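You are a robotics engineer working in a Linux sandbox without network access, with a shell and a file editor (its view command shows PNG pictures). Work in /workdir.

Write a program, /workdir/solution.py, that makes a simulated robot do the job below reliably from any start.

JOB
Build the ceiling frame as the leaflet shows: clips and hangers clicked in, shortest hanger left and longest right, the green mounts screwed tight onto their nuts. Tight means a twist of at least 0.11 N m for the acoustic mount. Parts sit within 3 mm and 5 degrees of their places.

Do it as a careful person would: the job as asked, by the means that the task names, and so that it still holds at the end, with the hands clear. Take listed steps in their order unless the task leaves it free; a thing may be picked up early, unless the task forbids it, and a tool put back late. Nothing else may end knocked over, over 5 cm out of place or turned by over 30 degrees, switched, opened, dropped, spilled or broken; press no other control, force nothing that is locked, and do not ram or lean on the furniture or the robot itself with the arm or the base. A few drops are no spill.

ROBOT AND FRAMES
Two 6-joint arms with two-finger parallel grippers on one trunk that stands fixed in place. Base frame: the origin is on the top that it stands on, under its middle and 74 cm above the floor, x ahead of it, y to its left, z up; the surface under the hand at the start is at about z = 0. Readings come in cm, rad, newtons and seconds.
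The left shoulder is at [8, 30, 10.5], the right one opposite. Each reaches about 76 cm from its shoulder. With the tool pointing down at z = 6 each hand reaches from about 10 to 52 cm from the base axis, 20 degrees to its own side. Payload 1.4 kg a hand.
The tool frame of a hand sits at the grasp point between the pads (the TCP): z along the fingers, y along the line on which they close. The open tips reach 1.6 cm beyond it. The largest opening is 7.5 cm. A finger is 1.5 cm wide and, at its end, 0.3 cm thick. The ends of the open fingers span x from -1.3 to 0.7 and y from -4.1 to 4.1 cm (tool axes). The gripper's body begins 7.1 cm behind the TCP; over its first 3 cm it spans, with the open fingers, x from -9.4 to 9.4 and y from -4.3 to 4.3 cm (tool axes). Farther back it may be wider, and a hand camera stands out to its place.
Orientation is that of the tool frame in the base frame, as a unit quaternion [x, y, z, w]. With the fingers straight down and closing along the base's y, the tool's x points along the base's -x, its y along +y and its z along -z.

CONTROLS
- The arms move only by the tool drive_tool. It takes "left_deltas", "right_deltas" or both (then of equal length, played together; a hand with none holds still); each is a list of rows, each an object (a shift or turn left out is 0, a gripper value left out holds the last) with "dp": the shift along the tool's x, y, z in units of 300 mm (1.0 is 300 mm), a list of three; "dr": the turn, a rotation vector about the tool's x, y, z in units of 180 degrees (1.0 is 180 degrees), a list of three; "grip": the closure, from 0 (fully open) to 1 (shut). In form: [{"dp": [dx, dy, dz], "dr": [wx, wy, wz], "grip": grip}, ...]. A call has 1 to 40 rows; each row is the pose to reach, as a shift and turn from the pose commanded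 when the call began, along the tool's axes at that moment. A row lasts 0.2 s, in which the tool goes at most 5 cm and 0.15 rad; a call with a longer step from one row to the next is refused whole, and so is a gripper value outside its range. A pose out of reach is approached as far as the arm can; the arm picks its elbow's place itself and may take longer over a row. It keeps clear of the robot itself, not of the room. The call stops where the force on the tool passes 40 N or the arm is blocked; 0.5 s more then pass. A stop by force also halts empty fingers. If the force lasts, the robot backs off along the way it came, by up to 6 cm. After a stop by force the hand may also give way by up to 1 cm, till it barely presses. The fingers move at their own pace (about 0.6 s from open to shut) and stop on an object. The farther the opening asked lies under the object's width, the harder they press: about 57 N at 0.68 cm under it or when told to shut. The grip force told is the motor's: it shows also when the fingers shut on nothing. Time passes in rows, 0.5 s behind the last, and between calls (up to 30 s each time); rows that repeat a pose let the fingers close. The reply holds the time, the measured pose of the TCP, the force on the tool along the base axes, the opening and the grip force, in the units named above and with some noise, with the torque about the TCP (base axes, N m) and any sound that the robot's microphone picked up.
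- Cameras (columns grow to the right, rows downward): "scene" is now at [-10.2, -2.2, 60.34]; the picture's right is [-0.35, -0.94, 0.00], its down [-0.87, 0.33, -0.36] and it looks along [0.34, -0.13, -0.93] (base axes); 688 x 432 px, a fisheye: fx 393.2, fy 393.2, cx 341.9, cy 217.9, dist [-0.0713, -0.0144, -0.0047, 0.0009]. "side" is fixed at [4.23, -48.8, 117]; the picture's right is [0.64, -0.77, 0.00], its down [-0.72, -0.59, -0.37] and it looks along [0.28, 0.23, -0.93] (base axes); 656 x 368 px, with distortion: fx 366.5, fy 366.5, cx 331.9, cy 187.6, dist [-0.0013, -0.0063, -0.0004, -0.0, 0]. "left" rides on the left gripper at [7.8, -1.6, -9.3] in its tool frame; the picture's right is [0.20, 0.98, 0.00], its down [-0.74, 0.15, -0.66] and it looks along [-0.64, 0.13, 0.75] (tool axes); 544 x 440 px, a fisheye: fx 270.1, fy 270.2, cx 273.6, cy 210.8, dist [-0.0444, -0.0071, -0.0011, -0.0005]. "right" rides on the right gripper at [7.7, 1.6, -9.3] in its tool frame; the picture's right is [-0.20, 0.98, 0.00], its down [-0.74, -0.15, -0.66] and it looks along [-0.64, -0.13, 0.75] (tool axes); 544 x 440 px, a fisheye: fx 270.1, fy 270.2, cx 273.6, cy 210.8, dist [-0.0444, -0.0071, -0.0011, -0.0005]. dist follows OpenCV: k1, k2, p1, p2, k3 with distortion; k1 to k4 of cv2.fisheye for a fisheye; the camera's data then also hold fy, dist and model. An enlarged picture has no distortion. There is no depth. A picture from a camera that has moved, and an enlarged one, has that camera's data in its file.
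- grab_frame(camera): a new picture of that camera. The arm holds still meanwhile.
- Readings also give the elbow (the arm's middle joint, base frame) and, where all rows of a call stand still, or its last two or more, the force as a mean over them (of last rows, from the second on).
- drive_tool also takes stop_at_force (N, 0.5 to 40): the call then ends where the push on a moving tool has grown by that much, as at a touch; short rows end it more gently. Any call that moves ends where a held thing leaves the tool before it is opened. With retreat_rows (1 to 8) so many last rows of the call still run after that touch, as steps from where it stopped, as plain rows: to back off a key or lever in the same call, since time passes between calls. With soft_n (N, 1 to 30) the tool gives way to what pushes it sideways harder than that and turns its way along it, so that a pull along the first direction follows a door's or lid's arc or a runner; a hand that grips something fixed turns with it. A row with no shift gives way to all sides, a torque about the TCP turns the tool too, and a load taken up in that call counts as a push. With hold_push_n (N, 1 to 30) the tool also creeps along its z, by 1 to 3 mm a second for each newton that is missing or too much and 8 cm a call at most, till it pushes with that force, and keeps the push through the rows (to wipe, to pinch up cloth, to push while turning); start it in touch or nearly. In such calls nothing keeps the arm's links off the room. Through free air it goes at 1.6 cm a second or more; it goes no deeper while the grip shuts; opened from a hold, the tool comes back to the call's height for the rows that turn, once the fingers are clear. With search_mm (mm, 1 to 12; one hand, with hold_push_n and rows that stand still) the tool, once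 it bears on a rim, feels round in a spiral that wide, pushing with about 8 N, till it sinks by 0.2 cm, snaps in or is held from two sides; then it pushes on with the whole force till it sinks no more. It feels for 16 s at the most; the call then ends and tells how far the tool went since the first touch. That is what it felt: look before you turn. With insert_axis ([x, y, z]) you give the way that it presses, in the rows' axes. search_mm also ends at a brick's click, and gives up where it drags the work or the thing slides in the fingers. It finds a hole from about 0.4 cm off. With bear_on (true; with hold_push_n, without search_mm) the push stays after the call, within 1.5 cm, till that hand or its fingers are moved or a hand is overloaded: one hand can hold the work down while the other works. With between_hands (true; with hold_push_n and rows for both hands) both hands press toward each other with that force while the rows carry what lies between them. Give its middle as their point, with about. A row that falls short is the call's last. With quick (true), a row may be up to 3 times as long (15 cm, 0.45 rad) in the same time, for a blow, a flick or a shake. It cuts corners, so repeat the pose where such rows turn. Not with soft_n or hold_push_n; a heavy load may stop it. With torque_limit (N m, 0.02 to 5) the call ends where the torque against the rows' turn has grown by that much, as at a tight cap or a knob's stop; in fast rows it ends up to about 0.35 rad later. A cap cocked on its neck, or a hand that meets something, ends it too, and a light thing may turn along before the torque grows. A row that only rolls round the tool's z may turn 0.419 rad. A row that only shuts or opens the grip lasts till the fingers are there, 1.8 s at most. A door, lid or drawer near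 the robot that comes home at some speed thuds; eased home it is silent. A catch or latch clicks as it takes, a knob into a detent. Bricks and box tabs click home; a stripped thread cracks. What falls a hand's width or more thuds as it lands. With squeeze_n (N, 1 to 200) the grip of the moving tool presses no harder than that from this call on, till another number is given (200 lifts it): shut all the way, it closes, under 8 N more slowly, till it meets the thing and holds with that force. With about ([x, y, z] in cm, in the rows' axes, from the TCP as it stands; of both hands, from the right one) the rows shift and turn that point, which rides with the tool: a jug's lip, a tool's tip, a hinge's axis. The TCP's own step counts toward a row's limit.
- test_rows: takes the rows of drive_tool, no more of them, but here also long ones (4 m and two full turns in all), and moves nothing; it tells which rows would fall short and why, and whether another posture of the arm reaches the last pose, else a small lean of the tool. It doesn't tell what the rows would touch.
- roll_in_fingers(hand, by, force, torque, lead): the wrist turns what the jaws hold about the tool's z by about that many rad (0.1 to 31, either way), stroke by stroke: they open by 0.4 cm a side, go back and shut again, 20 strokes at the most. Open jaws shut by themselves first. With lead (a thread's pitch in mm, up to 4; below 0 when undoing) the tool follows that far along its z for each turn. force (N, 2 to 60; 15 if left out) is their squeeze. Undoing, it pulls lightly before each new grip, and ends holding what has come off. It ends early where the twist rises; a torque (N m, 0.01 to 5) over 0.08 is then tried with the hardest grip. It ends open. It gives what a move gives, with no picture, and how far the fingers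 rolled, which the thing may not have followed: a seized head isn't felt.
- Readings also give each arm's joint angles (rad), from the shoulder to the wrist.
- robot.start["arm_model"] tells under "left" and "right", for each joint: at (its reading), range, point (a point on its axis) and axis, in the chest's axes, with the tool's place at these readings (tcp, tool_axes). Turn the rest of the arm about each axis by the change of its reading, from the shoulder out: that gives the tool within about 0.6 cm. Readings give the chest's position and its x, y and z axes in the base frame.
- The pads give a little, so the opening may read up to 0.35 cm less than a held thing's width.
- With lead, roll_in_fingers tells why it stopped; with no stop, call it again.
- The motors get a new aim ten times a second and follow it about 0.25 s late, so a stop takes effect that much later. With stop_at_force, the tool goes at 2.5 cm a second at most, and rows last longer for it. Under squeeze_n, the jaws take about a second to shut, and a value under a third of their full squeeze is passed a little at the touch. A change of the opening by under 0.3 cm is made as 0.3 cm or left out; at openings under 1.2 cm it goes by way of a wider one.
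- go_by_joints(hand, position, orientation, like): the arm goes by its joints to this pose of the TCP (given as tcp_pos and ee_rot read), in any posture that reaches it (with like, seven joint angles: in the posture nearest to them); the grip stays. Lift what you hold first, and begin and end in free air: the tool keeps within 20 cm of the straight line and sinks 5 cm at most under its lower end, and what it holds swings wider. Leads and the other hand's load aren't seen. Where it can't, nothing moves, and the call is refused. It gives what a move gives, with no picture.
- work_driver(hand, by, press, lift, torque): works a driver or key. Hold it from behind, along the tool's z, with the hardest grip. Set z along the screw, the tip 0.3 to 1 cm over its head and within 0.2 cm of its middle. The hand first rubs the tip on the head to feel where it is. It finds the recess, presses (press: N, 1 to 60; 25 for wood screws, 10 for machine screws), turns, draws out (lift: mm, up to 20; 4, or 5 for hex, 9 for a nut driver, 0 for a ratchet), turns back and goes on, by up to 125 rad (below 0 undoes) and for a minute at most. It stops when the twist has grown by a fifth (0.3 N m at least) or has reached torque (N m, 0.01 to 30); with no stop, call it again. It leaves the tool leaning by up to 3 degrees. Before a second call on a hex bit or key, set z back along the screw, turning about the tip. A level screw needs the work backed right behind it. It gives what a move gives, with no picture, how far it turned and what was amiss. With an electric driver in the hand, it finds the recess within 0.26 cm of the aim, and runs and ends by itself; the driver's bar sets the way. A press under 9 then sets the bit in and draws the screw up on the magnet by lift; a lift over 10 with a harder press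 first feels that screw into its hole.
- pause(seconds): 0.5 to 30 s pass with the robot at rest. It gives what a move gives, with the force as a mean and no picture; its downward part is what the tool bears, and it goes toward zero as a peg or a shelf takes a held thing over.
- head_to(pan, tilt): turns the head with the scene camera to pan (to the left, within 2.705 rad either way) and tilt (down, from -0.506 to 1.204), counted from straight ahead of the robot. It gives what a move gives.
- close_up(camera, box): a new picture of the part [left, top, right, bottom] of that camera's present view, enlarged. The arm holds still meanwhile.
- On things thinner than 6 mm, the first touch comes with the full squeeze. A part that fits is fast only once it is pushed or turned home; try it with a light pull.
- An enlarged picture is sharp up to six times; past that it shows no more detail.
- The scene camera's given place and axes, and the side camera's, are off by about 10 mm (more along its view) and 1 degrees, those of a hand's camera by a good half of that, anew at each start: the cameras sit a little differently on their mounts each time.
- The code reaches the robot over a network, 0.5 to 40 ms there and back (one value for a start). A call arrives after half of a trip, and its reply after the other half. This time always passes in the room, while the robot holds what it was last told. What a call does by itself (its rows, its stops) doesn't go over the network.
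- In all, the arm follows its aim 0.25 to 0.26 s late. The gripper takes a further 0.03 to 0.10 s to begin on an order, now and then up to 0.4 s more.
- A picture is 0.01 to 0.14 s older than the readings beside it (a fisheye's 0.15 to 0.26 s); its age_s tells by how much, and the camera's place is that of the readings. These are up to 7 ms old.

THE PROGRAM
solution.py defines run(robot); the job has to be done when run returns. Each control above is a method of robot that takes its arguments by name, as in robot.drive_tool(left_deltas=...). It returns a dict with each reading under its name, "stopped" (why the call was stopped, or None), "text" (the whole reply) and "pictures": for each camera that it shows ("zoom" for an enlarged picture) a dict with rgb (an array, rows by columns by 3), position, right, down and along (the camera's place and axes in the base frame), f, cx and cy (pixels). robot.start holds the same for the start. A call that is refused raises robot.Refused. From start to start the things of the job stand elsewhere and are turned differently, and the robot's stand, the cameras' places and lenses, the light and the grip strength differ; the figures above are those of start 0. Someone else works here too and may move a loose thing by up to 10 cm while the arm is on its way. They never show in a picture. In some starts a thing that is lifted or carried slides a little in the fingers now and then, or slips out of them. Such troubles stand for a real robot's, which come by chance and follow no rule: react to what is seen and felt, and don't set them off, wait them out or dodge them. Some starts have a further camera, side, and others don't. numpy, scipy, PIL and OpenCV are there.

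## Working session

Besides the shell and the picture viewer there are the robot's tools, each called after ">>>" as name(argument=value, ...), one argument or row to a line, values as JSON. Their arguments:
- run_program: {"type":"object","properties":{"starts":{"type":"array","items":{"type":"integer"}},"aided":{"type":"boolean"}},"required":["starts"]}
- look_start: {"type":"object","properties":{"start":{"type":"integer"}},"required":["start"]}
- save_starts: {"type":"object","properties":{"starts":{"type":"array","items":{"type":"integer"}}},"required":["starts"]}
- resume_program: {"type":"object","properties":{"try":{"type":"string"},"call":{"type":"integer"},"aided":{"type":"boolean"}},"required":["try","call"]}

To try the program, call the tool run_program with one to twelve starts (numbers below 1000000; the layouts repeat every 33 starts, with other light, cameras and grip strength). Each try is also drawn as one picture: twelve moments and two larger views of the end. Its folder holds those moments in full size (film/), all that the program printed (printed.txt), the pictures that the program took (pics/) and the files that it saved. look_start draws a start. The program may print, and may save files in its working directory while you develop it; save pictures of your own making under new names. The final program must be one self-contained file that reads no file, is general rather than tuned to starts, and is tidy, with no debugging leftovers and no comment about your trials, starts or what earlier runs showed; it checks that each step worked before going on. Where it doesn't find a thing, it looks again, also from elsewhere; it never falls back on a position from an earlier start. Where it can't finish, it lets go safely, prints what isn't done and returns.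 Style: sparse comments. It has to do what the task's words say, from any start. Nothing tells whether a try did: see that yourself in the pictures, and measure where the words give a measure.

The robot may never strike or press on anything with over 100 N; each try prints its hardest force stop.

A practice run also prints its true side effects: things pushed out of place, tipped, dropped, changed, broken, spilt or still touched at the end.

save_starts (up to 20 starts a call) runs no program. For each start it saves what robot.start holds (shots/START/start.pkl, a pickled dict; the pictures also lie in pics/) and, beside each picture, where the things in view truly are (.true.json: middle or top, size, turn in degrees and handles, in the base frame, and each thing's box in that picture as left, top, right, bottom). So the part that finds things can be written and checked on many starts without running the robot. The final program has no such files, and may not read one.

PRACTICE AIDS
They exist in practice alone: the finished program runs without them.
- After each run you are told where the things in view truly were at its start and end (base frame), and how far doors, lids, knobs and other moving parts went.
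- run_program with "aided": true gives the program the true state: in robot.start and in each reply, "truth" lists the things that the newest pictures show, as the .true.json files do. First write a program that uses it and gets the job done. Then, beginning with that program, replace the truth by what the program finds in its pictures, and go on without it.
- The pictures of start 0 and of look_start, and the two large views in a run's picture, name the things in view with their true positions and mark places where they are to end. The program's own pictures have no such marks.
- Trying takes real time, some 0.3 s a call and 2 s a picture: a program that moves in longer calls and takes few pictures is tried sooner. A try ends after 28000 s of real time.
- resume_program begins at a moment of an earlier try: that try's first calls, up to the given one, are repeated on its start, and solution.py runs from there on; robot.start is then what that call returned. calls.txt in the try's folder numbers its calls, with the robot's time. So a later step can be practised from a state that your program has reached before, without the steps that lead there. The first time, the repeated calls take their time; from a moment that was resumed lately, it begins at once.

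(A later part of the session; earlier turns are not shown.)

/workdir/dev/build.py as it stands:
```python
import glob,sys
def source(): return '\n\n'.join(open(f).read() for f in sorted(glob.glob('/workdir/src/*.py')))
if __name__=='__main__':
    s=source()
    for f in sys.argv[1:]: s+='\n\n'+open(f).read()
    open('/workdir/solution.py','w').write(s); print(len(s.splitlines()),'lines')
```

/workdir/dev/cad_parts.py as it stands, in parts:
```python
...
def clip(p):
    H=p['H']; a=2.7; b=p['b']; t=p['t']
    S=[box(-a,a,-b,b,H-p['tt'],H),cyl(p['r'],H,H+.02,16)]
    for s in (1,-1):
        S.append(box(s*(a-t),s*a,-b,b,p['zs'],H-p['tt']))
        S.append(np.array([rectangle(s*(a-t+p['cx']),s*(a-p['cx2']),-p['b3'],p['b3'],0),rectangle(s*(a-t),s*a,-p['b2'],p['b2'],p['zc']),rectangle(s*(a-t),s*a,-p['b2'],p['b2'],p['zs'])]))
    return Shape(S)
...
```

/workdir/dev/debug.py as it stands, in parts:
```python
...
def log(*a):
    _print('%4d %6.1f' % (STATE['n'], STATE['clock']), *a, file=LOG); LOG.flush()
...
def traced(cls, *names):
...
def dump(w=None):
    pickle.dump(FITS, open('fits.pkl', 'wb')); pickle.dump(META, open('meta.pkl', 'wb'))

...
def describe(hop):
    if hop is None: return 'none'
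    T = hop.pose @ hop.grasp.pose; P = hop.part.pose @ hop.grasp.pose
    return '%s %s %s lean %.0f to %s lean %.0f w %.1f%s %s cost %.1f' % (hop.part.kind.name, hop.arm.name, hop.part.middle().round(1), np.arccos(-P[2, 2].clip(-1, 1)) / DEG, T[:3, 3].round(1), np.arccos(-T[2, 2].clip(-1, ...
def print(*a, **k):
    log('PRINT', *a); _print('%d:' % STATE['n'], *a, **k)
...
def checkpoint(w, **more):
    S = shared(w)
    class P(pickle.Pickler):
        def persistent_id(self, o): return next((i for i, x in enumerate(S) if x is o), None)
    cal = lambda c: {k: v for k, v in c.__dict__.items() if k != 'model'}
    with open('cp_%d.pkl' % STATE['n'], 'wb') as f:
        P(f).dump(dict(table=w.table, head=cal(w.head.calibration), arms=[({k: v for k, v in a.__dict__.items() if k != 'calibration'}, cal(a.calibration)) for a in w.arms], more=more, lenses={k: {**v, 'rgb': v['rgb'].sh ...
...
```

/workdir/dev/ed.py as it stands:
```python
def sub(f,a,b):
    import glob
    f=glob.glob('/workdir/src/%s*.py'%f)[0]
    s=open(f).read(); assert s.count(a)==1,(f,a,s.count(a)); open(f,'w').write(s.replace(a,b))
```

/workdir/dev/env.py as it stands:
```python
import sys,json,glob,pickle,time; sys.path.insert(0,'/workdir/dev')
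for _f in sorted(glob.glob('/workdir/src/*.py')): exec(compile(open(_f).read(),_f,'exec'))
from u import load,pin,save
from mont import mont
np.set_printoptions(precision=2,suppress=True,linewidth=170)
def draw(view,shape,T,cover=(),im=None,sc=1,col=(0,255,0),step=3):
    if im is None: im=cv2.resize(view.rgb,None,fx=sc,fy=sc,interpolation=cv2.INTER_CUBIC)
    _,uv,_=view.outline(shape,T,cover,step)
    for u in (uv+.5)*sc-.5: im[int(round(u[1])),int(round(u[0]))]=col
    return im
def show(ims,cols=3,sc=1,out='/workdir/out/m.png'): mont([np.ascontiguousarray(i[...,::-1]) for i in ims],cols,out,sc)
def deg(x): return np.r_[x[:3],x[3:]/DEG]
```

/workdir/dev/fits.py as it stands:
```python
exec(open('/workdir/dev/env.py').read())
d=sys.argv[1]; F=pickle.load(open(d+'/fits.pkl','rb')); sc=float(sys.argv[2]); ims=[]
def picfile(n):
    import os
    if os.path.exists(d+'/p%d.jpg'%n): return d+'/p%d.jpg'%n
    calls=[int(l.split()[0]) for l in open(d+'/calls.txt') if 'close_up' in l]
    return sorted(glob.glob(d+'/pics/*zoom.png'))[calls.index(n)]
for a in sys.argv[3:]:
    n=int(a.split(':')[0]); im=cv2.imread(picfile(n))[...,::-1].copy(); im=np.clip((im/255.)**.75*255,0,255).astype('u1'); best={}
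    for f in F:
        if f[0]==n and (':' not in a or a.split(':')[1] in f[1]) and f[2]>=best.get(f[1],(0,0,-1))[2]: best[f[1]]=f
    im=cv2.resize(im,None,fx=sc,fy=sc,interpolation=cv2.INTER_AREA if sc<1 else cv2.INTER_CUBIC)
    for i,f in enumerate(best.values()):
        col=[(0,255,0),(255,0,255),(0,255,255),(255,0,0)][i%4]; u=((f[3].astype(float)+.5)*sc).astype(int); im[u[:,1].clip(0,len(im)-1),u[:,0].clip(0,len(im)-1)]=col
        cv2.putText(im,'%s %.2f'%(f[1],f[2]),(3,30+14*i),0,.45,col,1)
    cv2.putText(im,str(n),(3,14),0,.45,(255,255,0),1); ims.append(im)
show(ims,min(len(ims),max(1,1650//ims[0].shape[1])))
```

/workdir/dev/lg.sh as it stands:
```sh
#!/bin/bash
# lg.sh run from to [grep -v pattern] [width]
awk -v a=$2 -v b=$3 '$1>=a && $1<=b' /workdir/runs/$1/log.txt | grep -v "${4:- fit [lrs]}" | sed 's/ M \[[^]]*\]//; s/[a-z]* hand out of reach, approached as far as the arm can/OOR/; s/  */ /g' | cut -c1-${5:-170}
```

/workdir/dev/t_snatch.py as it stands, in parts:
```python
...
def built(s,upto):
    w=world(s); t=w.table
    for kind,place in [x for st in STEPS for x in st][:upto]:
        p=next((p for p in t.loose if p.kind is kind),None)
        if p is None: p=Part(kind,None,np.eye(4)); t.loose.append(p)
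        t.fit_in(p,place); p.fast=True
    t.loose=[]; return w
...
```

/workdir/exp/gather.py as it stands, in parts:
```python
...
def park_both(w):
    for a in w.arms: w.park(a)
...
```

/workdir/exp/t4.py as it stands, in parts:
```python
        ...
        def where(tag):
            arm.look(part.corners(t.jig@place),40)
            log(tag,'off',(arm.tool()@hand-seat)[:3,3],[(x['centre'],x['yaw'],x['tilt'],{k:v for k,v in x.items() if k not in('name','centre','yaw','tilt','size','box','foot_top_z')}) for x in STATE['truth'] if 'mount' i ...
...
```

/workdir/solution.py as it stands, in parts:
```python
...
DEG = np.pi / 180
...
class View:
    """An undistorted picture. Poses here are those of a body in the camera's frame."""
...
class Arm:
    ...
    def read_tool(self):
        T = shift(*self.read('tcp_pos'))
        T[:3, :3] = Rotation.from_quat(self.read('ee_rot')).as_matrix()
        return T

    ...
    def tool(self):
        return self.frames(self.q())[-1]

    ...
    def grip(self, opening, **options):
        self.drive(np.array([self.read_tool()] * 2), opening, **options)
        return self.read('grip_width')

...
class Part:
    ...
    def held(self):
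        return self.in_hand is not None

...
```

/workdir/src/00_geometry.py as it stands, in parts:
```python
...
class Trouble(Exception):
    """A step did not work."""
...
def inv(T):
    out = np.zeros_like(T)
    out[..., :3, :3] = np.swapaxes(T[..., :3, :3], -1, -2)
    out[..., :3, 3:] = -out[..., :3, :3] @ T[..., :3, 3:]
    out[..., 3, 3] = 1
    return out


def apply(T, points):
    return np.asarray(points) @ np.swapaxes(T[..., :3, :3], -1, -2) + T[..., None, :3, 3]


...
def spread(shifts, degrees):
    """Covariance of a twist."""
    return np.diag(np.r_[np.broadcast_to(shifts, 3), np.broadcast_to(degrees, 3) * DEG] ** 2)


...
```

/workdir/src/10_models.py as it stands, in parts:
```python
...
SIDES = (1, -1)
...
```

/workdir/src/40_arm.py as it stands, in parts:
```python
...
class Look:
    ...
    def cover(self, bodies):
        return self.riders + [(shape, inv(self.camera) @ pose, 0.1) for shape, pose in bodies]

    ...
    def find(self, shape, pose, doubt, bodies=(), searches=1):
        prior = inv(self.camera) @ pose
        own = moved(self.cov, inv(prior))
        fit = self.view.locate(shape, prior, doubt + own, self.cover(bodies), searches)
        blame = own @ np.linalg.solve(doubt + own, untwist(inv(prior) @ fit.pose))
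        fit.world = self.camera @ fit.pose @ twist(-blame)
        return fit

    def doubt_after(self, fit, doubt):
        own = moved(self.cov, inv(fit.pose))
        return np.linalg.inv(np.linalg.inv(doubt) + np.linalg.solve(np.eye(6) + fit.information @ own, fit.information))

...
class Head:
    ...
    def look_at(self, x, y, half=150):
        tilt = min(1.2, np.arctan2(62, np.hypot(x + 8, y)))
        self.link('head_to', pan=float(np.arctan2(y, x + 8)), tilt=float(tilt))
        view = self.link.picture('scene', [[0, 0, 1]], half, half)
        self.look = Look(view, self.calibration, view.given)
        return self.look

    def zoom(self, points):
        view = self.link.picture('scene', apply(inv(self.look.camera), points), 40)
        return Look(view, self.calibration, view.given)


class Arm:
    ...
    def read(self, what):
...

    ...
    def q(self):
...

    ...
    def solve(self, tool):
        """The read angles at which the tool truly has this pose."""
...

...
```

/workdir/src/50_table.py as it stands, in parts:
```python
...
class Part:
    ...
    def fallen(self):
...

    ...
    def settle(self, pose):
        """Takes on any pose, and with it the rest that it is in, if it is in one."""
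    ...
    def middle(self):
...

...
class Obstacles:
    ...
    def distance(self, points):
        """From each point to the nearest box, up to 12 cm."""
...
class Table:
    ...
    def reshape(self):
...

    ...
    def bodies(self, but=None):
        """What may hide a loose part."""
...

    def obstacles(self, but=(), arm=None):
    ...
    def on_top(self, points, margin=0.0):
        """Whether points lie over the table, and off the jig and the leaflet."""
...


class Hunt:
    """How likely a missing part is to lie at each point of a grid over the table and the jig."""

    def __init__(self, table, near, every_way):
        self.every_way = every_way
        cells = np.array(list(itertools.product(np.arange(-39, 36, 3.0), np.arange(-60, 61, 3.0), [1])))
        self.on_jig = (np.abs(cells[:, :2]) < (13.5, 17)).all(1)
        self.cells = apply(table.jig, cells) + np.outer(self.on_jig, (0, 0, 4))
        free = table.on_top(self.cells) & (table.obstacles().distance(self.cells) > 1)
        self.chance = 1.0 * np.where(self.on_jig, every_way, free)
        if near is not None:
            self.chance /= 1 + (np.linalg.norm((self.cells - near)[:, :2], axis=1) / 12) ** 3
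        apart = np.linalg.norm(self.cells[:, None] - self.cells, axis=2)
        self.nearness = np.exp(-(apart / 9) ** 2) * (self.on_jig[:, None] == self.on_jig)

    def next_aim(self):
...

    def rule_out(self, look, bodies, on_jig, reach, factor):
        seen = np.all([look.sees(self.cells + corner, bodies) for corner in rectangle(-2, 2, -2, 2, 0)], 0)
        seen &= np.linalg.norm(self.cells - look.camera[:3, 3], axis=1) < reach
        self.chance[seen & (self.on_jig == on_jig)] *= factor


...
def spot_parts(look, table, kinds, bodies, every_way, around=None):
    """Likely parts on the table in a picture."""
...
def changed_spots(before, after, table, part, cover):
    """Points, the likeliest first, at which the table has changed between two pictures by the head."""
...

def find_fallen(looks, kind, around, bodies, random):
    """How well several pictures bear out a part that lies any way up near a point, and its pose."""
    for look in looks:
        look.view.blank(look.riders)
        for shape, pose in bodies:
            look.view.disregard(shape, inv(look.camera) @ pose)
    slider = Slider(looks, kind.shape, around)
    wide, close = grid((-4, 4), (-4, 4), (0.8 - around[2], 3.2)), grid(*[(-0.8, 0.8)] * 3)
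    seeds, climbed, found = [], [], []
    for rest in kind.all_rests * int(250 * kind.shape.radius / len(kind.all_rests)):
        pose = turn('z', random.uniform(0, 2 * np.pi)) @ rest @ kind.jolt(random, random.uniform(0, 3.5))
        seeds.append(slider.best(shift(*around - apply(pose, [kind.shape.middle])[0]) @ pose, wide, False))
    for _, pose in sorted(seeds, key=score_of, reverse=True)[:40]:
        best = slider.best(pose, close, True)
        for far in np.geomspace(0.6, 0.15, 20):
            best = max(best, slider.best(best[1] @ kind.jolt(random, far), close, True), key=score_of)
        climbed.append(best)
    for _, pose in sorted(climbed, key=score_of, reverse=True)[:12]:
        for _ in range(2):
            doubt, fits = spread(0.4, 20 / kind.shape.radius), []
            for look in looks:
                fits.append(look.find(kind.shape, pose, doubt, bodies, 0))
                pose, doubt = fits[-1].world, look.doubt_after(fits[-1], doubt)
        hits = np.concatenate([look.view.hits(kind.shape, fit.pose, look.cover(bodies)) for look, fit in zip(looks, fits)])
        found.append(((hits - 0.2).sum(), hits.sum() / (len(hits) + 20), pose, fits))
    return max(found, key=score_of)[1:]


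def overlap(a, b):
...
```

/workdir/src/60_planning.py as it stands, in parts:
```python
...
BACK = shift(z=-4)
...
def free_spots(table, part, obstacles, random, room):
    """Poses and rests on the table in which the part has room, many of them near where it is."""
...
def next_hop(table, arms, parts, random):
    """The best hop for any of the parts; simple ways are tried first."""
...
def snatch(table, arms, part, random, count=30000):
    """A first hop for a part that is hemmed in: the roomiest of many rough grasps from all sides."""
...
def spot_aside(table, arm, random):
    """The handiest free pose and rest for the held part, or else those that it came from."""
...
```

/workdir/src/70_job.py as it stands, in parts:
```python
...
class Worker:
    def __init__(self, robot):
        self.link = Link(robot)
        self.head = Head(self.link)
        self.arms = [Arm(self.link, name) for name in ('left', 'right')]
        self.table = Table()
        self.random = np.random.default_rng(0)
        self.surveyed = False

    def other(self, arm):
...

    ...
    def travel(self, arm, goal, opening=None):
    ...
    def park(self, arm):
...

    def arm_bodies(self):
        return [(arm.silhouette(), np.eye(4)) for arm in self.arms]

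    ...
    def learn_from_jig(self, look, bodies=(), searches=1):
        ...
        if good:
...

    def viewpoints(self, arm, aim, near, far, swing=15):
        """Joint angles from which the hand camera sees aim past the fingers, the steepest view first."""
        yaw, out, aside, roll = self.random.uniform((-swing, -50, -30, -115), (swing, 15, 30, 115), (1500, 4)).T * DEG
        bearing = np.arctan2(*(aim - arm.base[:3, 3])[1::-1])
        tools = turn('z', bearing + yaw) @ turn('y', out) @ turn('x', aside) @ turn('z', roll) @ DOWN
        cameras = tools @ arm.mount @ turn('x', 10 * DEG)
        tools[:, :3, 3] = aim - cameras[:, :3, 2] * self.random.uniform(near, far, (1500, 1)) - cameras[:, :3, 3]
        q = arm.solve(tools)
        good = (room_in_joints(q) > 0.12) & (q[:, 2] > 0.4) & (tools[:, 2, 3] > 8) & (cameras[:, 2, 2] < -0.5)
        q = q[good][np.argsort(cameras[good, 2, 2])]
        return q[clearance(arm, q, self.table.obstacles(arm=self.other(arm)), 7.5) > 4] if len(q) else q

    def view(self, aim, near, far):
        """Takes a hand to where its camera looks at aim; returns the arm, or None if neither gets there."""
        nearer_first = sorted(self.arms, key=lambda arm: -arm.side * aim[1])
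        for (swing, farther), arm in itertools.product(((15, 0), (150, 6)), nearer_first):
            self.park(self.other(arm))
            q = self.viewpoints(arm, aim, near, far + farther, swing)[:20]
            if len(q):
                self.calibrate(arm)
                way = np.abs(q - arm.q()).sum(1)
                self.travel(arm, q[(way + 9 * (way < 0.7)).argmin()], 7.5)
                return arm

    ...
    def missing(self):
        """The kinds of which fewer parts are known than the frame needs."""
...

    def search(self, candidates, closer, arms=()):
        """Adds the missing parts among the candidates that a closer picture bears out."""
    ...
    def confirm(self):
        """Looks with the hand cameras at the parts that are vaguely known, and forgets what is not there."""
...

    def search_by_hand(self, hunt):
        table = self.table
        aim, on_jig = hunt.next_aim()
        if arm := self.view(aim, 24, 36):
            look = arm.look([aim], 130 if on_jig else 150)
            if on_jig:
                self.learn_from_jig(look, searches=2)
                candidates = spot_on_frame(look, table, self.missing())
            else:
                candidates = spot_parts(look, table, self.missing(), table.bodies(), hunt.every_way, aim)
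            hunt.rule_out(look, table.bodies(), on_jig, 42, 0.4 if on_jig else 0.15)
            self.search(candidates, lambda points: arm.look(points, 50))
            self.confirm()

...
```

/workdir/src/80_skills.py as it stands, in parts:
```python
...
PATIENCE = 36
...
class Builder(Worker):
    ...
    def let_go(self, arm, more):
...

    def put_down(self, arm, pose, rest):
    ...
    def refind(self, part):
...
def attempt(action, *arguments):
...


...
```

```bash
cd /workdir && python3 - <<'EOF'
import sys; sys.path.insert(0,'dev')
from ed import sub
sub('50','''    for _, pose in sorted(climbed, key=score_of, reverse=True)[:12]:
        for _ in range(2):
            doubt, fits = spread(0.4, 20 / kind.shape.radius), []
            for look in looks:
                fits.append(look.find(kind.shape, pose, doubt, bodies, 0))
                pose, doubt = fits[-1].world, look.doubt_after(fits[-1], doubt)
        hits = np.concatenate([look.view.hits(kind.shape, fit.pose, look.cover(bodies)) for look, fit in zip(looks, fits)])
        found.append(((hits - 0.2).sum(), hits.sum() / (len(hits) + 20), pose, fits))
    return max(found, key=score_of)[1:]
''','''    for _, pose in sorted(climbed, key=score_of, reverse=True)[:12]:
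        for _ in range(2):
            doubt, fits = spread(0.4, 20 / kind.shape.radius), []
            for look in looks:
                fits.append(look.find(kind.shape, pose, doubt, bodies, 0))
                pose, doubt = fits[-1].world, look.doubt_after(fits[-1], doubt)
        support = np.concatenate([fit.score * look.view.hits(kind.shape, fit.pose, look.cover(bodies))
                                  for look, fit in zip(looks, fits)])
        found.append((support.sum() / (len(support) + 40) - max(sunk(kind.shape, pose, bodies) - 0.4, 0), pose))
    return max(found, key=score_of)
''')
sub('50','''        climbed.append(best)
''','''        climbed.append((best[0] * (1 - max(sunk(kind.shape, best[1], bodies) - 0.6, 0)), best[1]))
''')
sub('50','''def find_fallen(''','''def sunk(shape, pose, bodies):
    """How deep a shape would reach into the table or into bodies."""
    points = apply(pose, np.linspace(shape.starts, shape.ends, 4, endpoint=False).reshape(-1, 3))
    return -min(points[:, 2].min(), *(other.distance(apply(inv(place), points)).min() for other, place in bodies))


def find_fallen(''')
sub('50','''    def __init__(self, table, near, every_way):
        self.every_way = every_way
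        cells = np.array(list(itertools.product(np.arange(-39, 36, 3.0), np.arange(-60, 61, 3.0), [1])))
        self.on_jig = (np.abs(cells[:, :2]) < (13.5, 17)).all(1)
        self.cells = apply(table.jig, cells) + np.outer(self.on_jig, (0, 0, 4))
        free = table.on_top(self.cells) & (table.obstacles().distance(self.cells) > 1)
        self.chance = 1.0 * np.where(self.on_jig, every_way, free)
        if near is not None:
            self.chance /= 1 + (np.linalg.norm((self.cells - near)[:, :2], axis=1) / 12) ** 3
''','''    def __init__(self, table, part):
        self.part = part
        cells = np.array(list(itertools.product(np.arange(-39, 36, 3.0), np.arange(-60, 61, 3.0), [1])))
        self.on_jig = (np.abs(cells[:, :2]) < (15.5, 18.5)).all(1)
        self.cells = apply(table.jig, cells) + np.outer(self.on_jig, (0, 0, 3))
        free = table.on_top(self.cells) & (table.obstacles().distance(self.cells) > 1)
        self.chance = np.where(self.on_jig, 0.3 * (part is not None), free)
        if part:
            self.chance /= 1 + (np.linalg.norm((self.cells - part.middle())[:, :2], axis=1) / 12) ** 3
''')
sub('50','''    def rule_out(self, look, bodies, on_jig, reach, factor):''','''    def rule_out(self, look, bodies, reach, factor):''')
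sub('50','''        self.chance[seen & (self.on_jig == on_jig)] *= factor''','''        self.chance[seen & ~self.on_jig] *= factor''')
# ---- worker
sub('70','''        self.surveyed = False
''','''        self.watched = self.aim_of_head = self.before = None
''')
sub('70','''    def arm_bodies(self):''','''    def park_both(self):
        for arm in self.arms:
            self.park(arm)

    def arm_bodies(self):''')
sub('70','''    def viewpoints(self, arm, aim, near, far, swing=15):
        """Joint angles from which the hand camera sees aim past the fingers, the steepest view first."""''',
'''    def viewpoints(self, arm, aim, near, far, swing=15, along=(0, 0, -1)):
        """Joint angles from which the hand camera sees aim past the fingers; those that look along first."""''')
sub('70','''q = q[good][np.argsort(cameras[good, 2, 2])]''','''q = q[good][np.argsort(-cameras[good, :3, 2] @ along)]''')
sub('70','''    def view(self, aim, near, far):''','''    def view(self, aim, near, far, along=(0, 0, -1)):''')
sub('70','''far + farther, swing)[:20]''','''far + farther, swing, along)[:20]''')
s=open('src/70_job.py').read()
a=s.index('    def search_by_hand(')
s=s[:a]+'''    def watch(self, part):
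        """Takes a picture of the way that a part is to go, against which it shows up should it fall."""
        if part is not self.watched:
            self.park_both()
            self.watched, self.aim_of_head = part, (part.middle()[:2] + self.table.jig[:2, 3]) / 2
            self.before = self.head.look_at(*self.aim_of_head, 200)
            self.before.riders = self.before.cover([(part.kind.shape, part.pose)])

    def examine(self, part, spot):
        """Looks at a spot from three sides; returns how well it shows the part, any way up, and in which pose."""
        size = part.kind.shape.radius
        corners = spot + (0.7 * size + 3) * np.array(list(itertools.product(SIDES, SIDES, (0.5, -0.5))))
        self.park_both()
        self.head.look_at(*spot[:2])
        looks = [self.head.zoom(corners)]
        looks[0].riders = looks[0].cover(self.arm_bodies())
        for side in SIDES:
            if arm := self.view(spot, 20 + size, 30 + size, (0.1, 0.35 * side, -0.93)):
                looks.append(arm.look(corners, 70))
        for look in looks:
            self.learn_from_jig(look)
        return find_fallen(looks, part.kind, spot, self.table.bodies(), self.random)

    def search_spots(self, part, spots, least):
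        """Takes a missing part to be at that of the spots which shows it best."""
        best = least, None
        for spot in spots:
            if best[0] < 0.4:
                best = max(best, self.examine(part, spot), key=score_of)
        if best[1] is not None:
            part.settle(best[1])
            part.lost = part.vague = False
            self.table.loose.append(part)

    def search_by_change(self, part):
        spots = []
        if part is self.watched:
            self.park_both()
            after = self.head.look_at(*self.aim_of_head, 200)
            spots = changed_spots(self.before, after, self.table, part, self.arm_bodies())
        self.search_spots(part, [*spots[:1], part.middle(), *spots[1:3]], 0.25)

    def search_by_hand(self, hunt):
        table = self.table
        aim, on_jig = hunt.next_aim()
        if on_jig:
            self.search_spots(hunt.part, [aim], 0.33)
        elif arm := self.view(aim, 24, 36):
            look = arm.look([aim], 150)
            hunt.rule_out(look, table.bodies(), 42, 0.15)
            self.search(spot_parts(look, table, self.missing(), table.bodies(), hunt.part is not None, aim),
                        lambda points: arm.look(points, 50))
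            self.confirm()

    def search_by_head(self, hunt, tiles):
        table = self.table
        self.park_both()
        for tile in tiles:
            if self.missing():
                look, arms = self.head.look_at(*tile), self.arm_bodies()
                if len(self.head.calibration.poses) < 6:
                    self.learn_from_jig(look, arms)
                hunt.rule_out(look, arms + table.bodies(), 100, 0.3)
                self.search(spot_parts(look, table, self.missing(), arms + table.bodies(), hunt.part is not None),
                            self.head.zoom, arms)
        self.confirm()

    def survey(self, lost=None):
        """Looks over the table, from where a part was lost outward, till no part is missing."""
        hunt, (x, y) = Hunt(self.table, lost), self.table.jig[:2, 3]
        tiles = [(x - 8, y)] + [(u, y + v) for v in (22, 48, -22, -48) for u in (18, 50)]
        if lost:
            near = lost.middle()[:2]
            tiles = [near] + sorted(tiles, key=lambda tile: np.linalg.norm(tile - near))
            attempt(self.search_by_change, lost)
        for number in range(30):
            if self.missing() and number == (3 if lost else 0):
                attempt(self.search_by_head, hunt, tiles)
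            if self.missing():
                attempt(self.search_by_hand, hunt)
'''
open('src/70_job.py','w').write(s)
EOF
grep -n "surveyed\|every_way\|\.lost\|confirm" src/*.py
```

```text
src/00_geometry.py:27:        part.lost = True
src/50_table.py:13:        self.lost = self.fast = False
src/50_table.py:189:def spot_parts(look, table, kinds, bodies, every_way, around=None):
src/50_table.py:203:        for rest in kind.all_rests if every_way or kind in HANGERS else kind.rests:
src/70_job.py:148:    def confirm(self):
src/70_job.py:195:            part.lost = part.vague = False
src/70_job.py:216:            self.confirm()
src/70_job.py:229:        self.confirm()
src/80_skills.py:263:        part.lost, part.vague = False, True
src/80_skills.py:265:            self.confirm()
src/80_skills.py:275:            if part.lost:
src/80_skills.py:294:            self.confirm()
```

```bash
cd /workdir && python3 - <<'EOF'
import sys; sys.path.insert(0,'dev')
from ed import sub
sub('70','''        """Looks over the table, from where a part was lost outward, till no part is missing."""
''','''        """Looks over the table for all missing parts, or for a lost one from its last place outward."""
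''')
sub('70','''            attempt(self.search_by_change, lost)
        for number in range(30):
            if self.missing() and number == (3 if lost else 0):
                attempt(self.search_by_head, hunt, tiles)
            if self.missing():
                attempt(self.search_by_hand, hunt)
''','''        for number in range(30):
            if not (lost.kind in self.missing() if lost else self.missing()):
                return
            if lost and number % 10 == 0:
                attempt(self.search_by_change, lost)
            elif number == (4 if lost else 0):
                attempt(self.search_by_head, hunt, tiles)
            else:
                attempt(self.search_by_hand, hunt)
''')
sub('80','''    def refind(self, part):
        part.lost, part.vague = False, True
        if part.rest is None:
            self.confirm()
        else:
            self.table.loose.remove(part)
        if part not in self.table.loose:
            self.survey(part.middle())

''','''    def recount(self, kind):
        """Looks anew at the parts like one that is lacking, and then for it."""
        self.patience -= PATIENCE // 3
        for part in self.table.loose:
            part.vague |= part.kind in kind.family
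        self.confirm()
        self.survey(self.lost.get(kind))

''')
sub('80','''            if part.lost:
                return self.refind(part)
''','''            if part.lost:
                table.loose.remove(part)
                self.lost[part.kind] = part
                return self.survey(part)
''')
sub('80','''            for part in table.loose:
                part.vague |= part.kind in kind.family
            self.patience -= PATIENCE // 3
            return self.survey()
        hop = next_hop(table, self.arms, [part for part in parts if part.rest is None] or parts, self.random)
        log('HOP', describe(hop))
        if hop is None and holder:
            return self.put_down(holder, *spot_aside(table, holder, self.random))
        if hop is None:
            parts[0].vague = True
            self.confirm()
            raise Trouble(f'no way is found to bring the {kind.name} to its place')
''','''            return self.recount(kind)
        parts = [part for part in parts if part.rest is None] or parts
        hop = next_hop(table, self.arms, parts, self.random)
        if hop is None and holder:
            return self.put_down(holder, *spot_aside(table, holder, self.random))
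        hop = hop or snatch(table, self.arms, parts[0], self.random)
        log('HOP', describe(hop))
        if hop is None:
            parts[0].lost = True
            self.patience -= PATIENCE // 6
            raise Trouble(f'no way is found to take the {kind.name}')
        self.watch(hop.part)
''')
sub('80','''class Builder(Worker):
    patience = PATIENCE
''','''class Builder(Worker):
    def __init__(self, robot):
        super().__init__(robot)
        self.patience, self.lost = PATIENCE, {}
''')
sub('80','''        self.travel(arm, arm.solve(tool @ BACK), opening)
''','''        opening = opening or grasp.width + 1.1
        self.travel(arm, arm.solve(tool @ BACK), opening)
''')
sub('80','''        part.rest = rest
        self.let_go(arm, 2.2)
''','''        part.rest, part.lost = rest, rest is None
        self.let_go(arm, 2.2)
''')
sub('60','''def free_spots(table, part, obstacles, random, room):
    """Poses and rests on the table in which the part has room, many of them near where it is."""
    kind, spots = part.kind, []
    rests = kind.all_rests if part.fallen() else kind.rests
    for rest in rests:
''','''def free_spots(table, part, obstacles, random, room, rests=None):
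    """Poses and rests on the table in which the part has room, many of them near where it is."""
    kind, spots = part.kind, []
    for rest in rests or (kind.all_rests if part.fallen() else kind.rests):
''')
sub('60','''    spots = [(pose, rest) for pose, rest, _ in free_spots(table, part, obstacles, random, 3)
             if rest is part.rest or not part.grasp.rough]
''','''    as_found = [part.kind.rest(part.pose)] if part.grasp.rough else None
    spots = [(pose, part.rest if as_found else rest)
             for pose, rest, _ in free_spots(table, part, obstacles, random, 3, as_found)]
''')
EOF
python3 dev/fits.py runs/042_start37 0.75 700 710 794; grep -B4 "PRINT Setback.*gone" runs/042_start37/log.txt | cut -c1-150
```

```text
 700  998.3  . drive r 21  [14.61 -7.27 13.33] F [-0.4 -0.3 -0.6] M [0.02 0.04 0.  ] w 3.17 0.1 
 701  998.3  fit right pic 701 medium hanger s 0.38 0.57 n 353 p -12 sur 2.0 [-0.27 -0.03 -0.26 -0.47 -0.23  0.64]
 701  998.3  fit right pic 701 medium hanger s 0.40 0.55 n 353 p -1 sur 1.4 [-0.2  -0.04 -0.18 -0.17 -0.72  0.77]
 701  998.3 ! trouble in pick the medium hanger is gone
 701  998.3 PRINT Setback: the medium hanger is gone
--
 710 1020.2  . drive r 13  [14.67 -7.69 13.29] F [ 0.9  0.3 -0.9] M [-0.01  0.01 -0.04] w 3.2 0.1 
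 711 1020.2  fit right pic 711 medium hanger s 0.37 0.54 n 334 p -8 sur 1.4 [-0.17  0.15 -0.21  0.33  0.28  0.71]
 711 1020.2  fit right pic 711 medium hanger s 0.37 0.55 n 335 p -8 sur 1.4 [-0.17  0.15 -0.2   0.33  0.28  0.73]
 711 1020.2 ! trouble in pick the medium hanger is gone
 711 1020.2 PRINT Setback: the medium hanger is gone
--
 794 1146.7  . drive r 18  [15.84 -1.36 15.12] F [-0.8 -3.3 -1.2] M [ 0.01 -0.04 -0.01] w 3.17 0.0 
 795 1146.7  fit right pic 795 long hanger s 0.36 0.50 n 343 p -5 sur 1.3 [-0.14 -0.05 -0.12 -0.23 -0.57  1.97]
 795 1146.7  fit right pic 795 long hanger s 0.36 0.49 n 342 p -2 sur 1.4 [-0.22 -0.04 -0.2  -0.35  0.11  1.74]
 795 1146.7 ! trouble in pick the long hanger is gone
 795 1146.7 PRINT Setback: the long hanger is goneTraceback (most recent call last):
  File "/workdir/dev/fits.py", line 9, in <module>
    n=int(a.split(':')[0]); im=cv2.imread(picfile(n))[...,::-1].copy(); im=np.clip((im/255.)**.75*255,0,255).astype('u1'); best={}
                                          ~~~~~~~^^^
  File "/workdir/dev/fits.py", line 7, in picfile
    return sorted(glob.glob(d+'/pics/*zoom.png'))[calls.index(n)]
                                                  ~~~~~~~~~~~^^^
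ValueError: 700 is not in list
```

```bash
cd /workdir && python3 dev/fits.py runs/042_start37 0.9 701 711 795; grep -h -B3 "PRINT Setback.*hanger is gone" runs/042_start{48,54,79}/log.txt | grep fit | cut -c1-130
```

```text
 531  797.5  fit right pic 531 short hanger s 0.41 0.59 n 397 p -5 sur 0.9 [-0.17  0.16 -0.09 -0.16 -0.03 -0.54]
 531  797.5  fit right pic 531 short hanger s 0.41 0.59 n 398 p -6 sur 0.7 [-0.17  0.16 -0.09 -0.16 -0.03 -0.54]
 541  811.6  fit right pic 541 short hanger s 0.38 0.56 n 359 p -8 sur 1.3 [0.18 0.01 0.07 0.75 0.27 0.08]
 541  811.6  fit right pic 541 short hanger s 0.38 0.56 n 368 p -7 sur 1.2 [0.19 0.01 0.06 0.73 0.35 0.  ]
 704  972.6  fit right pic 704 short hanger s 0.40 0.58 n 376 p -6 sur 1.2 [-0.23 -0.12 -0.11 -0.35 -0.34  0.59]
 704  972.6  fit right pic 704 short hanger s 0.40 0.58 n 376 p -7 sur 1.0 [-0.23 -0.12 -0.12 -0.37 -0.33  0.6 ]
 626  867.2  fit right pic 626 short hanger s 0.41 0.62 n 421 p -11 sur 1.3 [-0.06  0.09 -0.17 -0.34 -0.12 -0.25]
 626  867.2  fit right pic 626 short hanger s 0.41 0.62 n 421 p -10 sur 1.3 [-0.06  0.09 -0.17 -0.33 -0.1  -0.26]
 635  881.8  fit right pic 635 short hanger s 0.44 0.67 n 381 p -5 sur 0.9 [ 0.14 -0.1  -0.1  -0.04  0.24  1.28]
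 635  881.8  fit right pic 635 short hanger s 0.45 0.67 n 385 p -5 sur 0.7 [ 0.14 -0.09 -0.1  -0.01  0.24  1.32]
```

View /workdir/out/m.png

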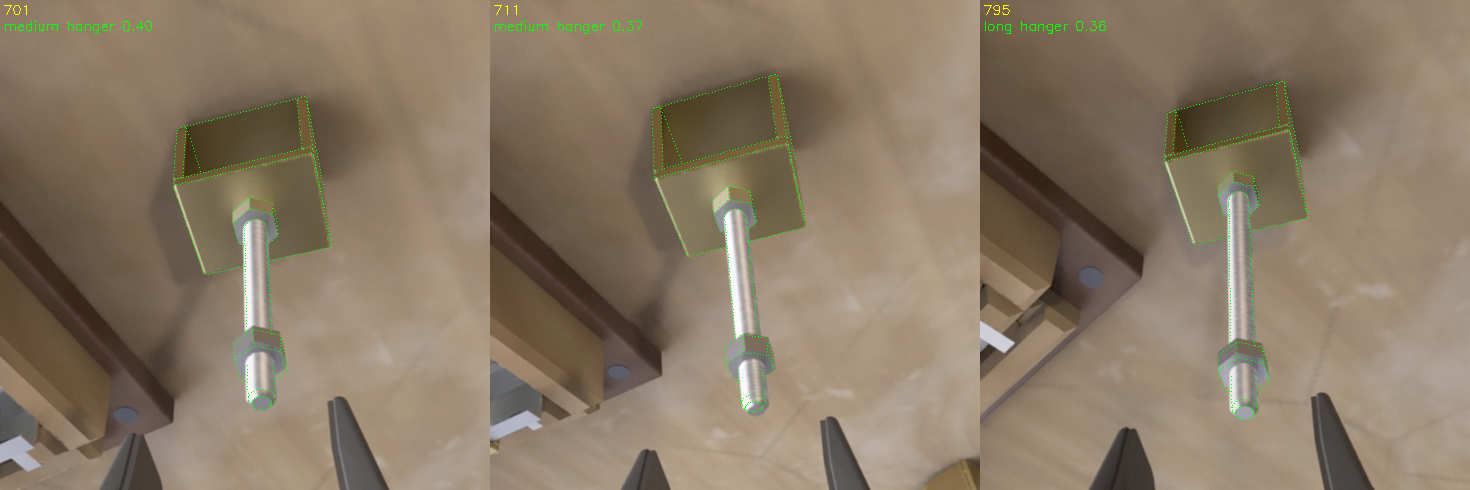

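```bash
cd /workdir && python3 - <<'EOF'
import sys; sys.path.insert(0,'dev')
from ed import sub
sub('80','''fit.count < 60 or fit.proof < -4:''','''fit.count < 60 or fit.proof < (-4 if len(slides) else -18):''')
EOF
python3 dev/fits.py runs/042_start55 0.8 472; dev/lg.sh 042_start74 336 357 'fit [lr].*frame' 150 | head -50
```

```text
 336 500.8 . drive r 2 [27.81 13.28 8.81] F [0.3 0.2 0.3] w 5.26 57.1 
 337 501.7 . drive r 2 [27.81 13.29 8.83] F [-0.6 0.7 -0.5] w 5.26 57.1 
 338 502.7 . drive r 2 [27.92 13.18 9.08] F [-1.8 -4.7 -2.7] w 5.26 57.8 
 339 502.7 fit right pic 339 clip s 0.64 0.64 n 309 p 120 sur 0.1 [ 0. -0.01 -0. -0.18 -0.05 0.02]
 339 502.7 LINEUP [-0.07 0.06 3.29] [-0.34 -0.67 0.9 ]
 340 507.0 . drive r 16 [28.05 13.84 7.42] F [0.3 4.4 3.6] w 5.3 56.6 
 341 507.9 . drive r 2 [28.04 13.82 7.43] F [-0.6 2.2 3.5] w 5.3 57.4 
 342 508.9 . drive r 2 [28.04 13.82 7.41] F [0. 2.1 4.3] w 5.3 56.9 
 343 509.8 . drive r 2 [28.03 13.81 7.42] F [0.3 1.2 5.5] w 5.3 57.0 
 344 510.7 . drive r 2 [28.05 13.79 7.47] F [-0.7 -2.2 -0.4] w 5.3 57.3 
 344 510.7 SEATED [0.04 0.63 1.64]
 345 512.5 . drive r 6 [28.06 13.4 10.77] F [-1.1 -1.4 -0.8] w 5.3 56.7 
 345 512.5 ! trouble in fit the clip does not go in
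 345 512.5 PRINT Setback: the clip does not go in
 346 513.5 HOP clip right [ 33.5 -22.6 1.5] lean 12 to [27.4 12.6 5.1] lean 12 w 5.4 PLACE cost 5.1
 346 513.5 > fit right 
 347 514.2 . drive r 1 [27.95 13.24 10.36] F [-1.4 -1.1 0.2] w 5.3 57.2 
 348 514.2 fit right pic 348 clip s 0.71 0.71 n 302 p 139 sur 0.7 [-0. -0.05 -0.17 -0.18 0.15 -0.15]
 349 516.0 . drive r 3 [27.89 12.87 8.63] F [0.2 2. 0.5] w 5.3 56.9 
 350 517.0 . drive r 2 [28.11 12.97 9.15] F [ 0.8 1.3 -1.4] w 5.3 57.5 
 351 517.0 fit right pic 351 clip s 0.61 0.61 n 307 p 112 sur 0.1 [ 0.01 0. 0.01 -0.03 -0.15 0.05]
 351 517.0 LINEUP [-0.09 -0.11 3.14] [-0.43 -0.12 0.1 ]
 352 521.4 . drive r 16 [28.56 13.53 8.81] F [-1.6 2.2 7.3] w 5.3 57.2 
 353 522.3 . drive r 2 [28.56 13.53 8.79] F [-0.2 1.3 6.1] w 5.3 57.2 
 354 523.2 . drive r 2 [28.55 13.52 8.78] F [0. 0.6 8.5] w 5.3 57.3 
 355 524.1 . drive r 2 [28.51 13.53 8.76] F [-1.5 2. 9.6] w 5.3 57.1 
 356 525.0 . drive r 2 [28.53 13.52 8.8 ] F [-2.5 -2.9 2.5] w 5.3 56.7 
 356 525.0 SEATED [0.33 0.45 2.75]
 357 526.8 . drive r 6 [28.59 13.15 10.75] F [-1.2 -1.9 -0.9] w 5.3 57.4 
 357 526.8 ! trouble in fit the clip does not go in
 357 526.8 PRINT Setback: the clip does not go in
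```

View /workdir/out/m.png

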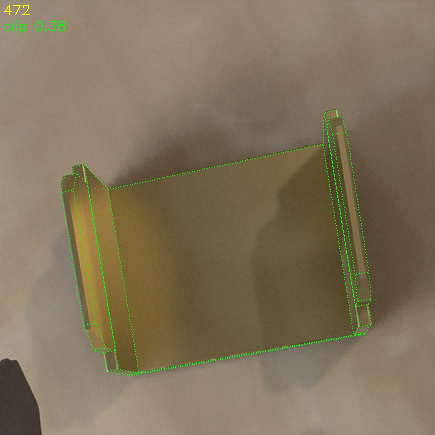

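```bash
cd /workdir && python3 - <<'EOF'
import sys; sys.path.insert(0,'dev')
from ed import sub
sub('80','''if fit.score < part.kind.least - 0.04 or fit.count < 60''','''if fit.score < 0.31 or fit.count < 60''')
EOF
cat > exp/drop.py <<'EOF'
# practice only: lets a held part fall over the jig, to exercise the recovery
import os as _os
DROP = {'rng': np.random.default_rng(int(time.time() * 1e6 + _os.getpid()) % 1000000), 'done': {}}
CHANCE = {'long channel': 0.3, 'clip': 0.3, 'short hanger': 0.45, 'mount': 0.4}
MOST = {'long channel': 1, 'clip': 1, 'short hanger': 1, 'mount': 2}
_drive = Arm.drive
def drive(self, poses, opening=None, origin=None, **options):
    if self.held and opening is None and origin is None and not options and sys._getframe(1).f_code.co_name == 'follow':
        name = self.held.kind.family[0].name
        at = apply(inv(DROP['w'].table.jig), poses[:40, :3, 3])
        over = np.flatnonzero((np.abs(at[:, :2]) < (15, 19)).all(1))
        if len(over) and DROP['done'].get(name, 0) < MOST[name] and DROP['rng'].random() < CHANCE[name]:
            DROP['done'][name] = DROP['done'].get(name, 0) + 1
            _drive(self, poses[:DROP['rng'].choice(over) + 1])
            print('INJECTED', self.held.kind.name, apply(inv(DROP['w'].table.jig), [self.tool()[:3, 3]])[0].round(0))
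            held, self.held = self.held, None
            self.grip(7.5); self.link('pause', seconds=1.0); self.held = held
            return _drive(self, np.array([self.read_tool()] * 2), 0)
    return _drive(self, poses, opening, origin, **options)
Arm.drive = drive
def _run(robot):
    builder = DROP['w'] = Builder(robot)
    attempt(builder.build)
    undone = [kind.name for kind, _ in builder.table.undone()]
    print('Not done: ' + ', '.join(undone) if undone else 'The ceiling frame is built.')
EOF
cat >> dev/debug.py <<'EOF'
def pack(look):
    v = look.view
    return dict(rgb=v.rgb, f=v.f, centre=v.centre, given=v.given, camera=look.camera, cov=look.cov, riders=[(r[0].solids, r[1], r[2]) for r in look.riders])
_find_fallen = find_fallen
def find_fallen(looks, kind, around, bodies, random):
    w = sys._getframe(1).f_locals['self']; checkpoint(w); View.locate = _locate
    try: score, pose = _find_fallen(looks, kind, around, bodies, random)
    finally: View.locate = locate
    back = inv(w.table.jig); mid = apply(pose, [kind.shape.middle])[0]
    truth = [(apply(back, [t['centre']])[0].round(0).tolist(), t['tilt']) for t in STATE['truth'] or [] if kind.name.split()[-1] in t['name'] and np.linalg.norm(t['centre'] - around) < 12]
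    log('EXAM', kind.name, 'around', apply(back, [around])[0].round(0), 'score %.2f' % score, 'at', apply(back, [mid])[0].round(1), 'tilt %.0f' % (np.arccos(pose[2, 2].clip(-1, 1)) / DEG), truth)
    pickle.dump(dict(kind=kind.name, around=around, score=score, pose=pose, looks=[pack(l) for l in looks], before=[], after=[]), open('drop_%d.pkl' % STATE['n'], 'wb'))
    return score, pose
traced(Worker, 'search_by_change')
EOF
python3 dev/build.py dev/debug.py exp/drop.py && python3 -m pyflakes solution.py 2>/dev/null | head; python3 -c "import ast;ast.parse(open('/workdir/solution.py').read())"; rm -rf runs/03[0-7]_*/pics runs/0[0-2]*/pics; df -h . | tail -1
```

```text
2279 lines
/dev/vda        252G  7.9G   74G  10% /
```

>>> run_program(
  starts=[18,23],
  aided=true,
)

```text
start 18: the program ran to its end; ended at 4155 s after 2182 calls; force stops 0; side effects: none; picture: runs/044_start18/film.png
truly, at the start (base frame, cm): long channel middle [26.9, -39.6, 0.9], turned -7.0 degrees; long channel middle [39.3, -48.8, 0.9], turned 4.0 degrees; short channel middle [32.2, 5.5, 0.9], turned 9.0 degrees; short channel middle [35.4, 15.1, 0.9], turned -2.0 degrees; short channel middle [30.4, 23.7, 0.9], turned 2.0 degrees; saddle clip middle [14.4, -52.1, 1.6], turned -100.0 degrees; saddle clip middle [16.5, -69.3, 1.6], turned -142.0 degrees; saddle clip middle [37.4, -57.0, 1.6], turned -104.0 degrees; saddle clip middle [35.5, -68.3, 1.6], turned -27.0 degrees; saddle clip middle [48.2, -58.7, 1.6], turned -58.0 degrees; saddle clip middle [50.5, -72.0, 1.6], turned -165.0 degrees; short hanger middle [38.4, 37.6, 1.3], turned -33.0 degrees; medium hanger middle [49.9, 30.5, 1.3], turned 161.0 degrees; long hanger middle [18.2, 35.0, 1.0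], turned -28.0 degrees; acoustic mount middle [48.4, 4.4, 1.5], turned 38.0 degrees; acoustic mount middle [60.9, 14.0, 1.5], turned 95.0 degrees
truly, at the end (base frame, cm): long channel middle [28.9, -17.0, 2.1], turned 90.0 degrees; long channel middle [43.3, -17.0, 2.1], turned 90.0 degrees; short channel middle [36.0, -27.5, 3.9], turned 0.0 degrees; short channel middle [36.0, -6.5, 3.9], turned 0.0 degrees; short channel middle [36.0, -17.0, 3.9], turned 0.0 degrees; saddle clip middle [28.9, -27.5, 3.5], turned -89.0 degrees; saddle clip middle [28.9, -17.0, 3.5], turned -90.0 degrees; saddle clip middle [28.9, -6.5, 3.5], turned -90.0 degrees; saddle clip middle [43.3, -27.5, 3.5], turned -90.0 degrees; saddle clip middle [43.3, -17.0, 3.5], turned -90.0 degrees; saddle clip middle [43.3, -6.5, 3.5], turned -90.0 degrees; short hanger middle [36.0, -6.5, 7.0], turned 0.0 degrees; medium hanger middle [36.0, -17.0, 8.0], turned 0.0 degrees; long hanger middle [36.0, -27.5, 9.0], turned 1.0 degrees; acoustic mount middle [36.0, -6.5, 11.0], turned 60.0 degrees; acoustic mount middle [36.0, -17.0, 13.0], turned 67.0 degrees
451: INJECTED clip [  8. -13.  10.]
454: Setback: the clip is gone
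885: Setback: the clip does not go in
967: Setback: the clip is gone
1525: INJECTED long hanger [-1. -9. 18.]
1528: Setback: the long hanger is gone
1965: INJECTED mount [-3.  7. 18.]
1968: Setback: the mount is gone
1987: Setback: the right hand has met something
2007: INJECTED mount [ 0. 11. 21.]
2010: Setback: the mount is gone
2182: The ceiling frame is built.
real 4776 s, cpu 1050 s

start 23: the program ran to its end; ended at 3718 s after 1662 calls; force stops 0; side effects: none; picture: runs/044_start23/film.png
truly, at the start (base frame, cm): long channel middle [31.9, -40.0, 0.9], turned 2.0 degrees; long channel middle [44.7, -49.3, 0.9], turned -175.0 degrees; short channel middle [29.8, 7.4, 0.9], turned -2.0 degrees; short channel middle [35.0, 15.2, 0.9], turned 4.0 degrees; short channel middle [33.0, 22.5, 0.9], turned -1.0 degrees; saddle clip middle [12.1, -57.5, 1.6], turned -60.0 degrees; saddle clip middle [18.2, -68.2, 1.6], turned 141.0 degrees; saddle clip middle [20.2, -53.4, 1.6], turned -97.0 degrees; saddle clip middle [44.4, -69.0, 1.6], turned -16.0 degrees; saddle clip middle [39.4, -59.7, 1.6], turned -93.0 degrees; saddle clip middle [28.4, -65.5, 1.6], turned -2.0 degrees; short hanger middle [35.1, 36.8, 1.3], turned 45.0 degrees; medium hanger middle [55.0, 24.1, 1.3], turned 102.0 degrees; long hanger middle [20.0, 31.6, 1.0], turned -162.0 degrees; acoustic mount middle [45.9, 6.5, 1.5], turned -99.0 degrees; acoustic mount middle [59.9, 13.0, 1.5], turned 87.0 degrees
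truly, at the end (base frame, cm): long channel middle [28.7, -17.0, 2.1], turned 90.0 degrees; long channel middle [43.2, -17.0, 2.1], turned -90.0 degrees; short channel middle [36.0, -17.0, 3.9], turned 0.0 degrees; short channel middle [36.0, -6.4, 3.9], turned 0.0 degrees; short channel middle [36.0, -27.5, 3.9], turned 180.0 degrees; saddle clip middle [28.7, -27.5, 3.5], turned 91.0 degrees; saddle clip middle [28.7, -6.5, 3.5], turned -89.0 degrees; saddle clip middle [28.7, -17.0, 3.5], turned -90.0 degrees; saddle clip middle [43.1, -6.5, 3.5], turned -90.0 degrees; saddle clip middle [43.3, -18.3, 4.1], turned -92.0 degrees; saddle clip middle [43.2, -27.5, 3.5], turned 91.0 degrees; short hanger middle [35.1, 36.8, 1.3], turned 45.0 degrees; medium hanger middle [55.0, 24.1, 1.3], turned 102.0 degrees; long hanger middle [20.0, 31.6, 1.0], turned -162.0 degrees; acoustic mount middle [45.9, 6.5, 1.5], turned -99.0 degrees; acoustic mount middle [59.9, 13.0, 1.5], turned 87.0 degrees
189: INJECTED short channel [ 2.  7. 11.]
192: Setback: the short channel is gone
462: INJECTED clip [7. 0. 9.]
465: Setback: the clip is gone
1662: Not done: clip, short hanger, medium hanger, long hanger, mount, mount, mount
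real 4153 s, cpu 1394 s
```

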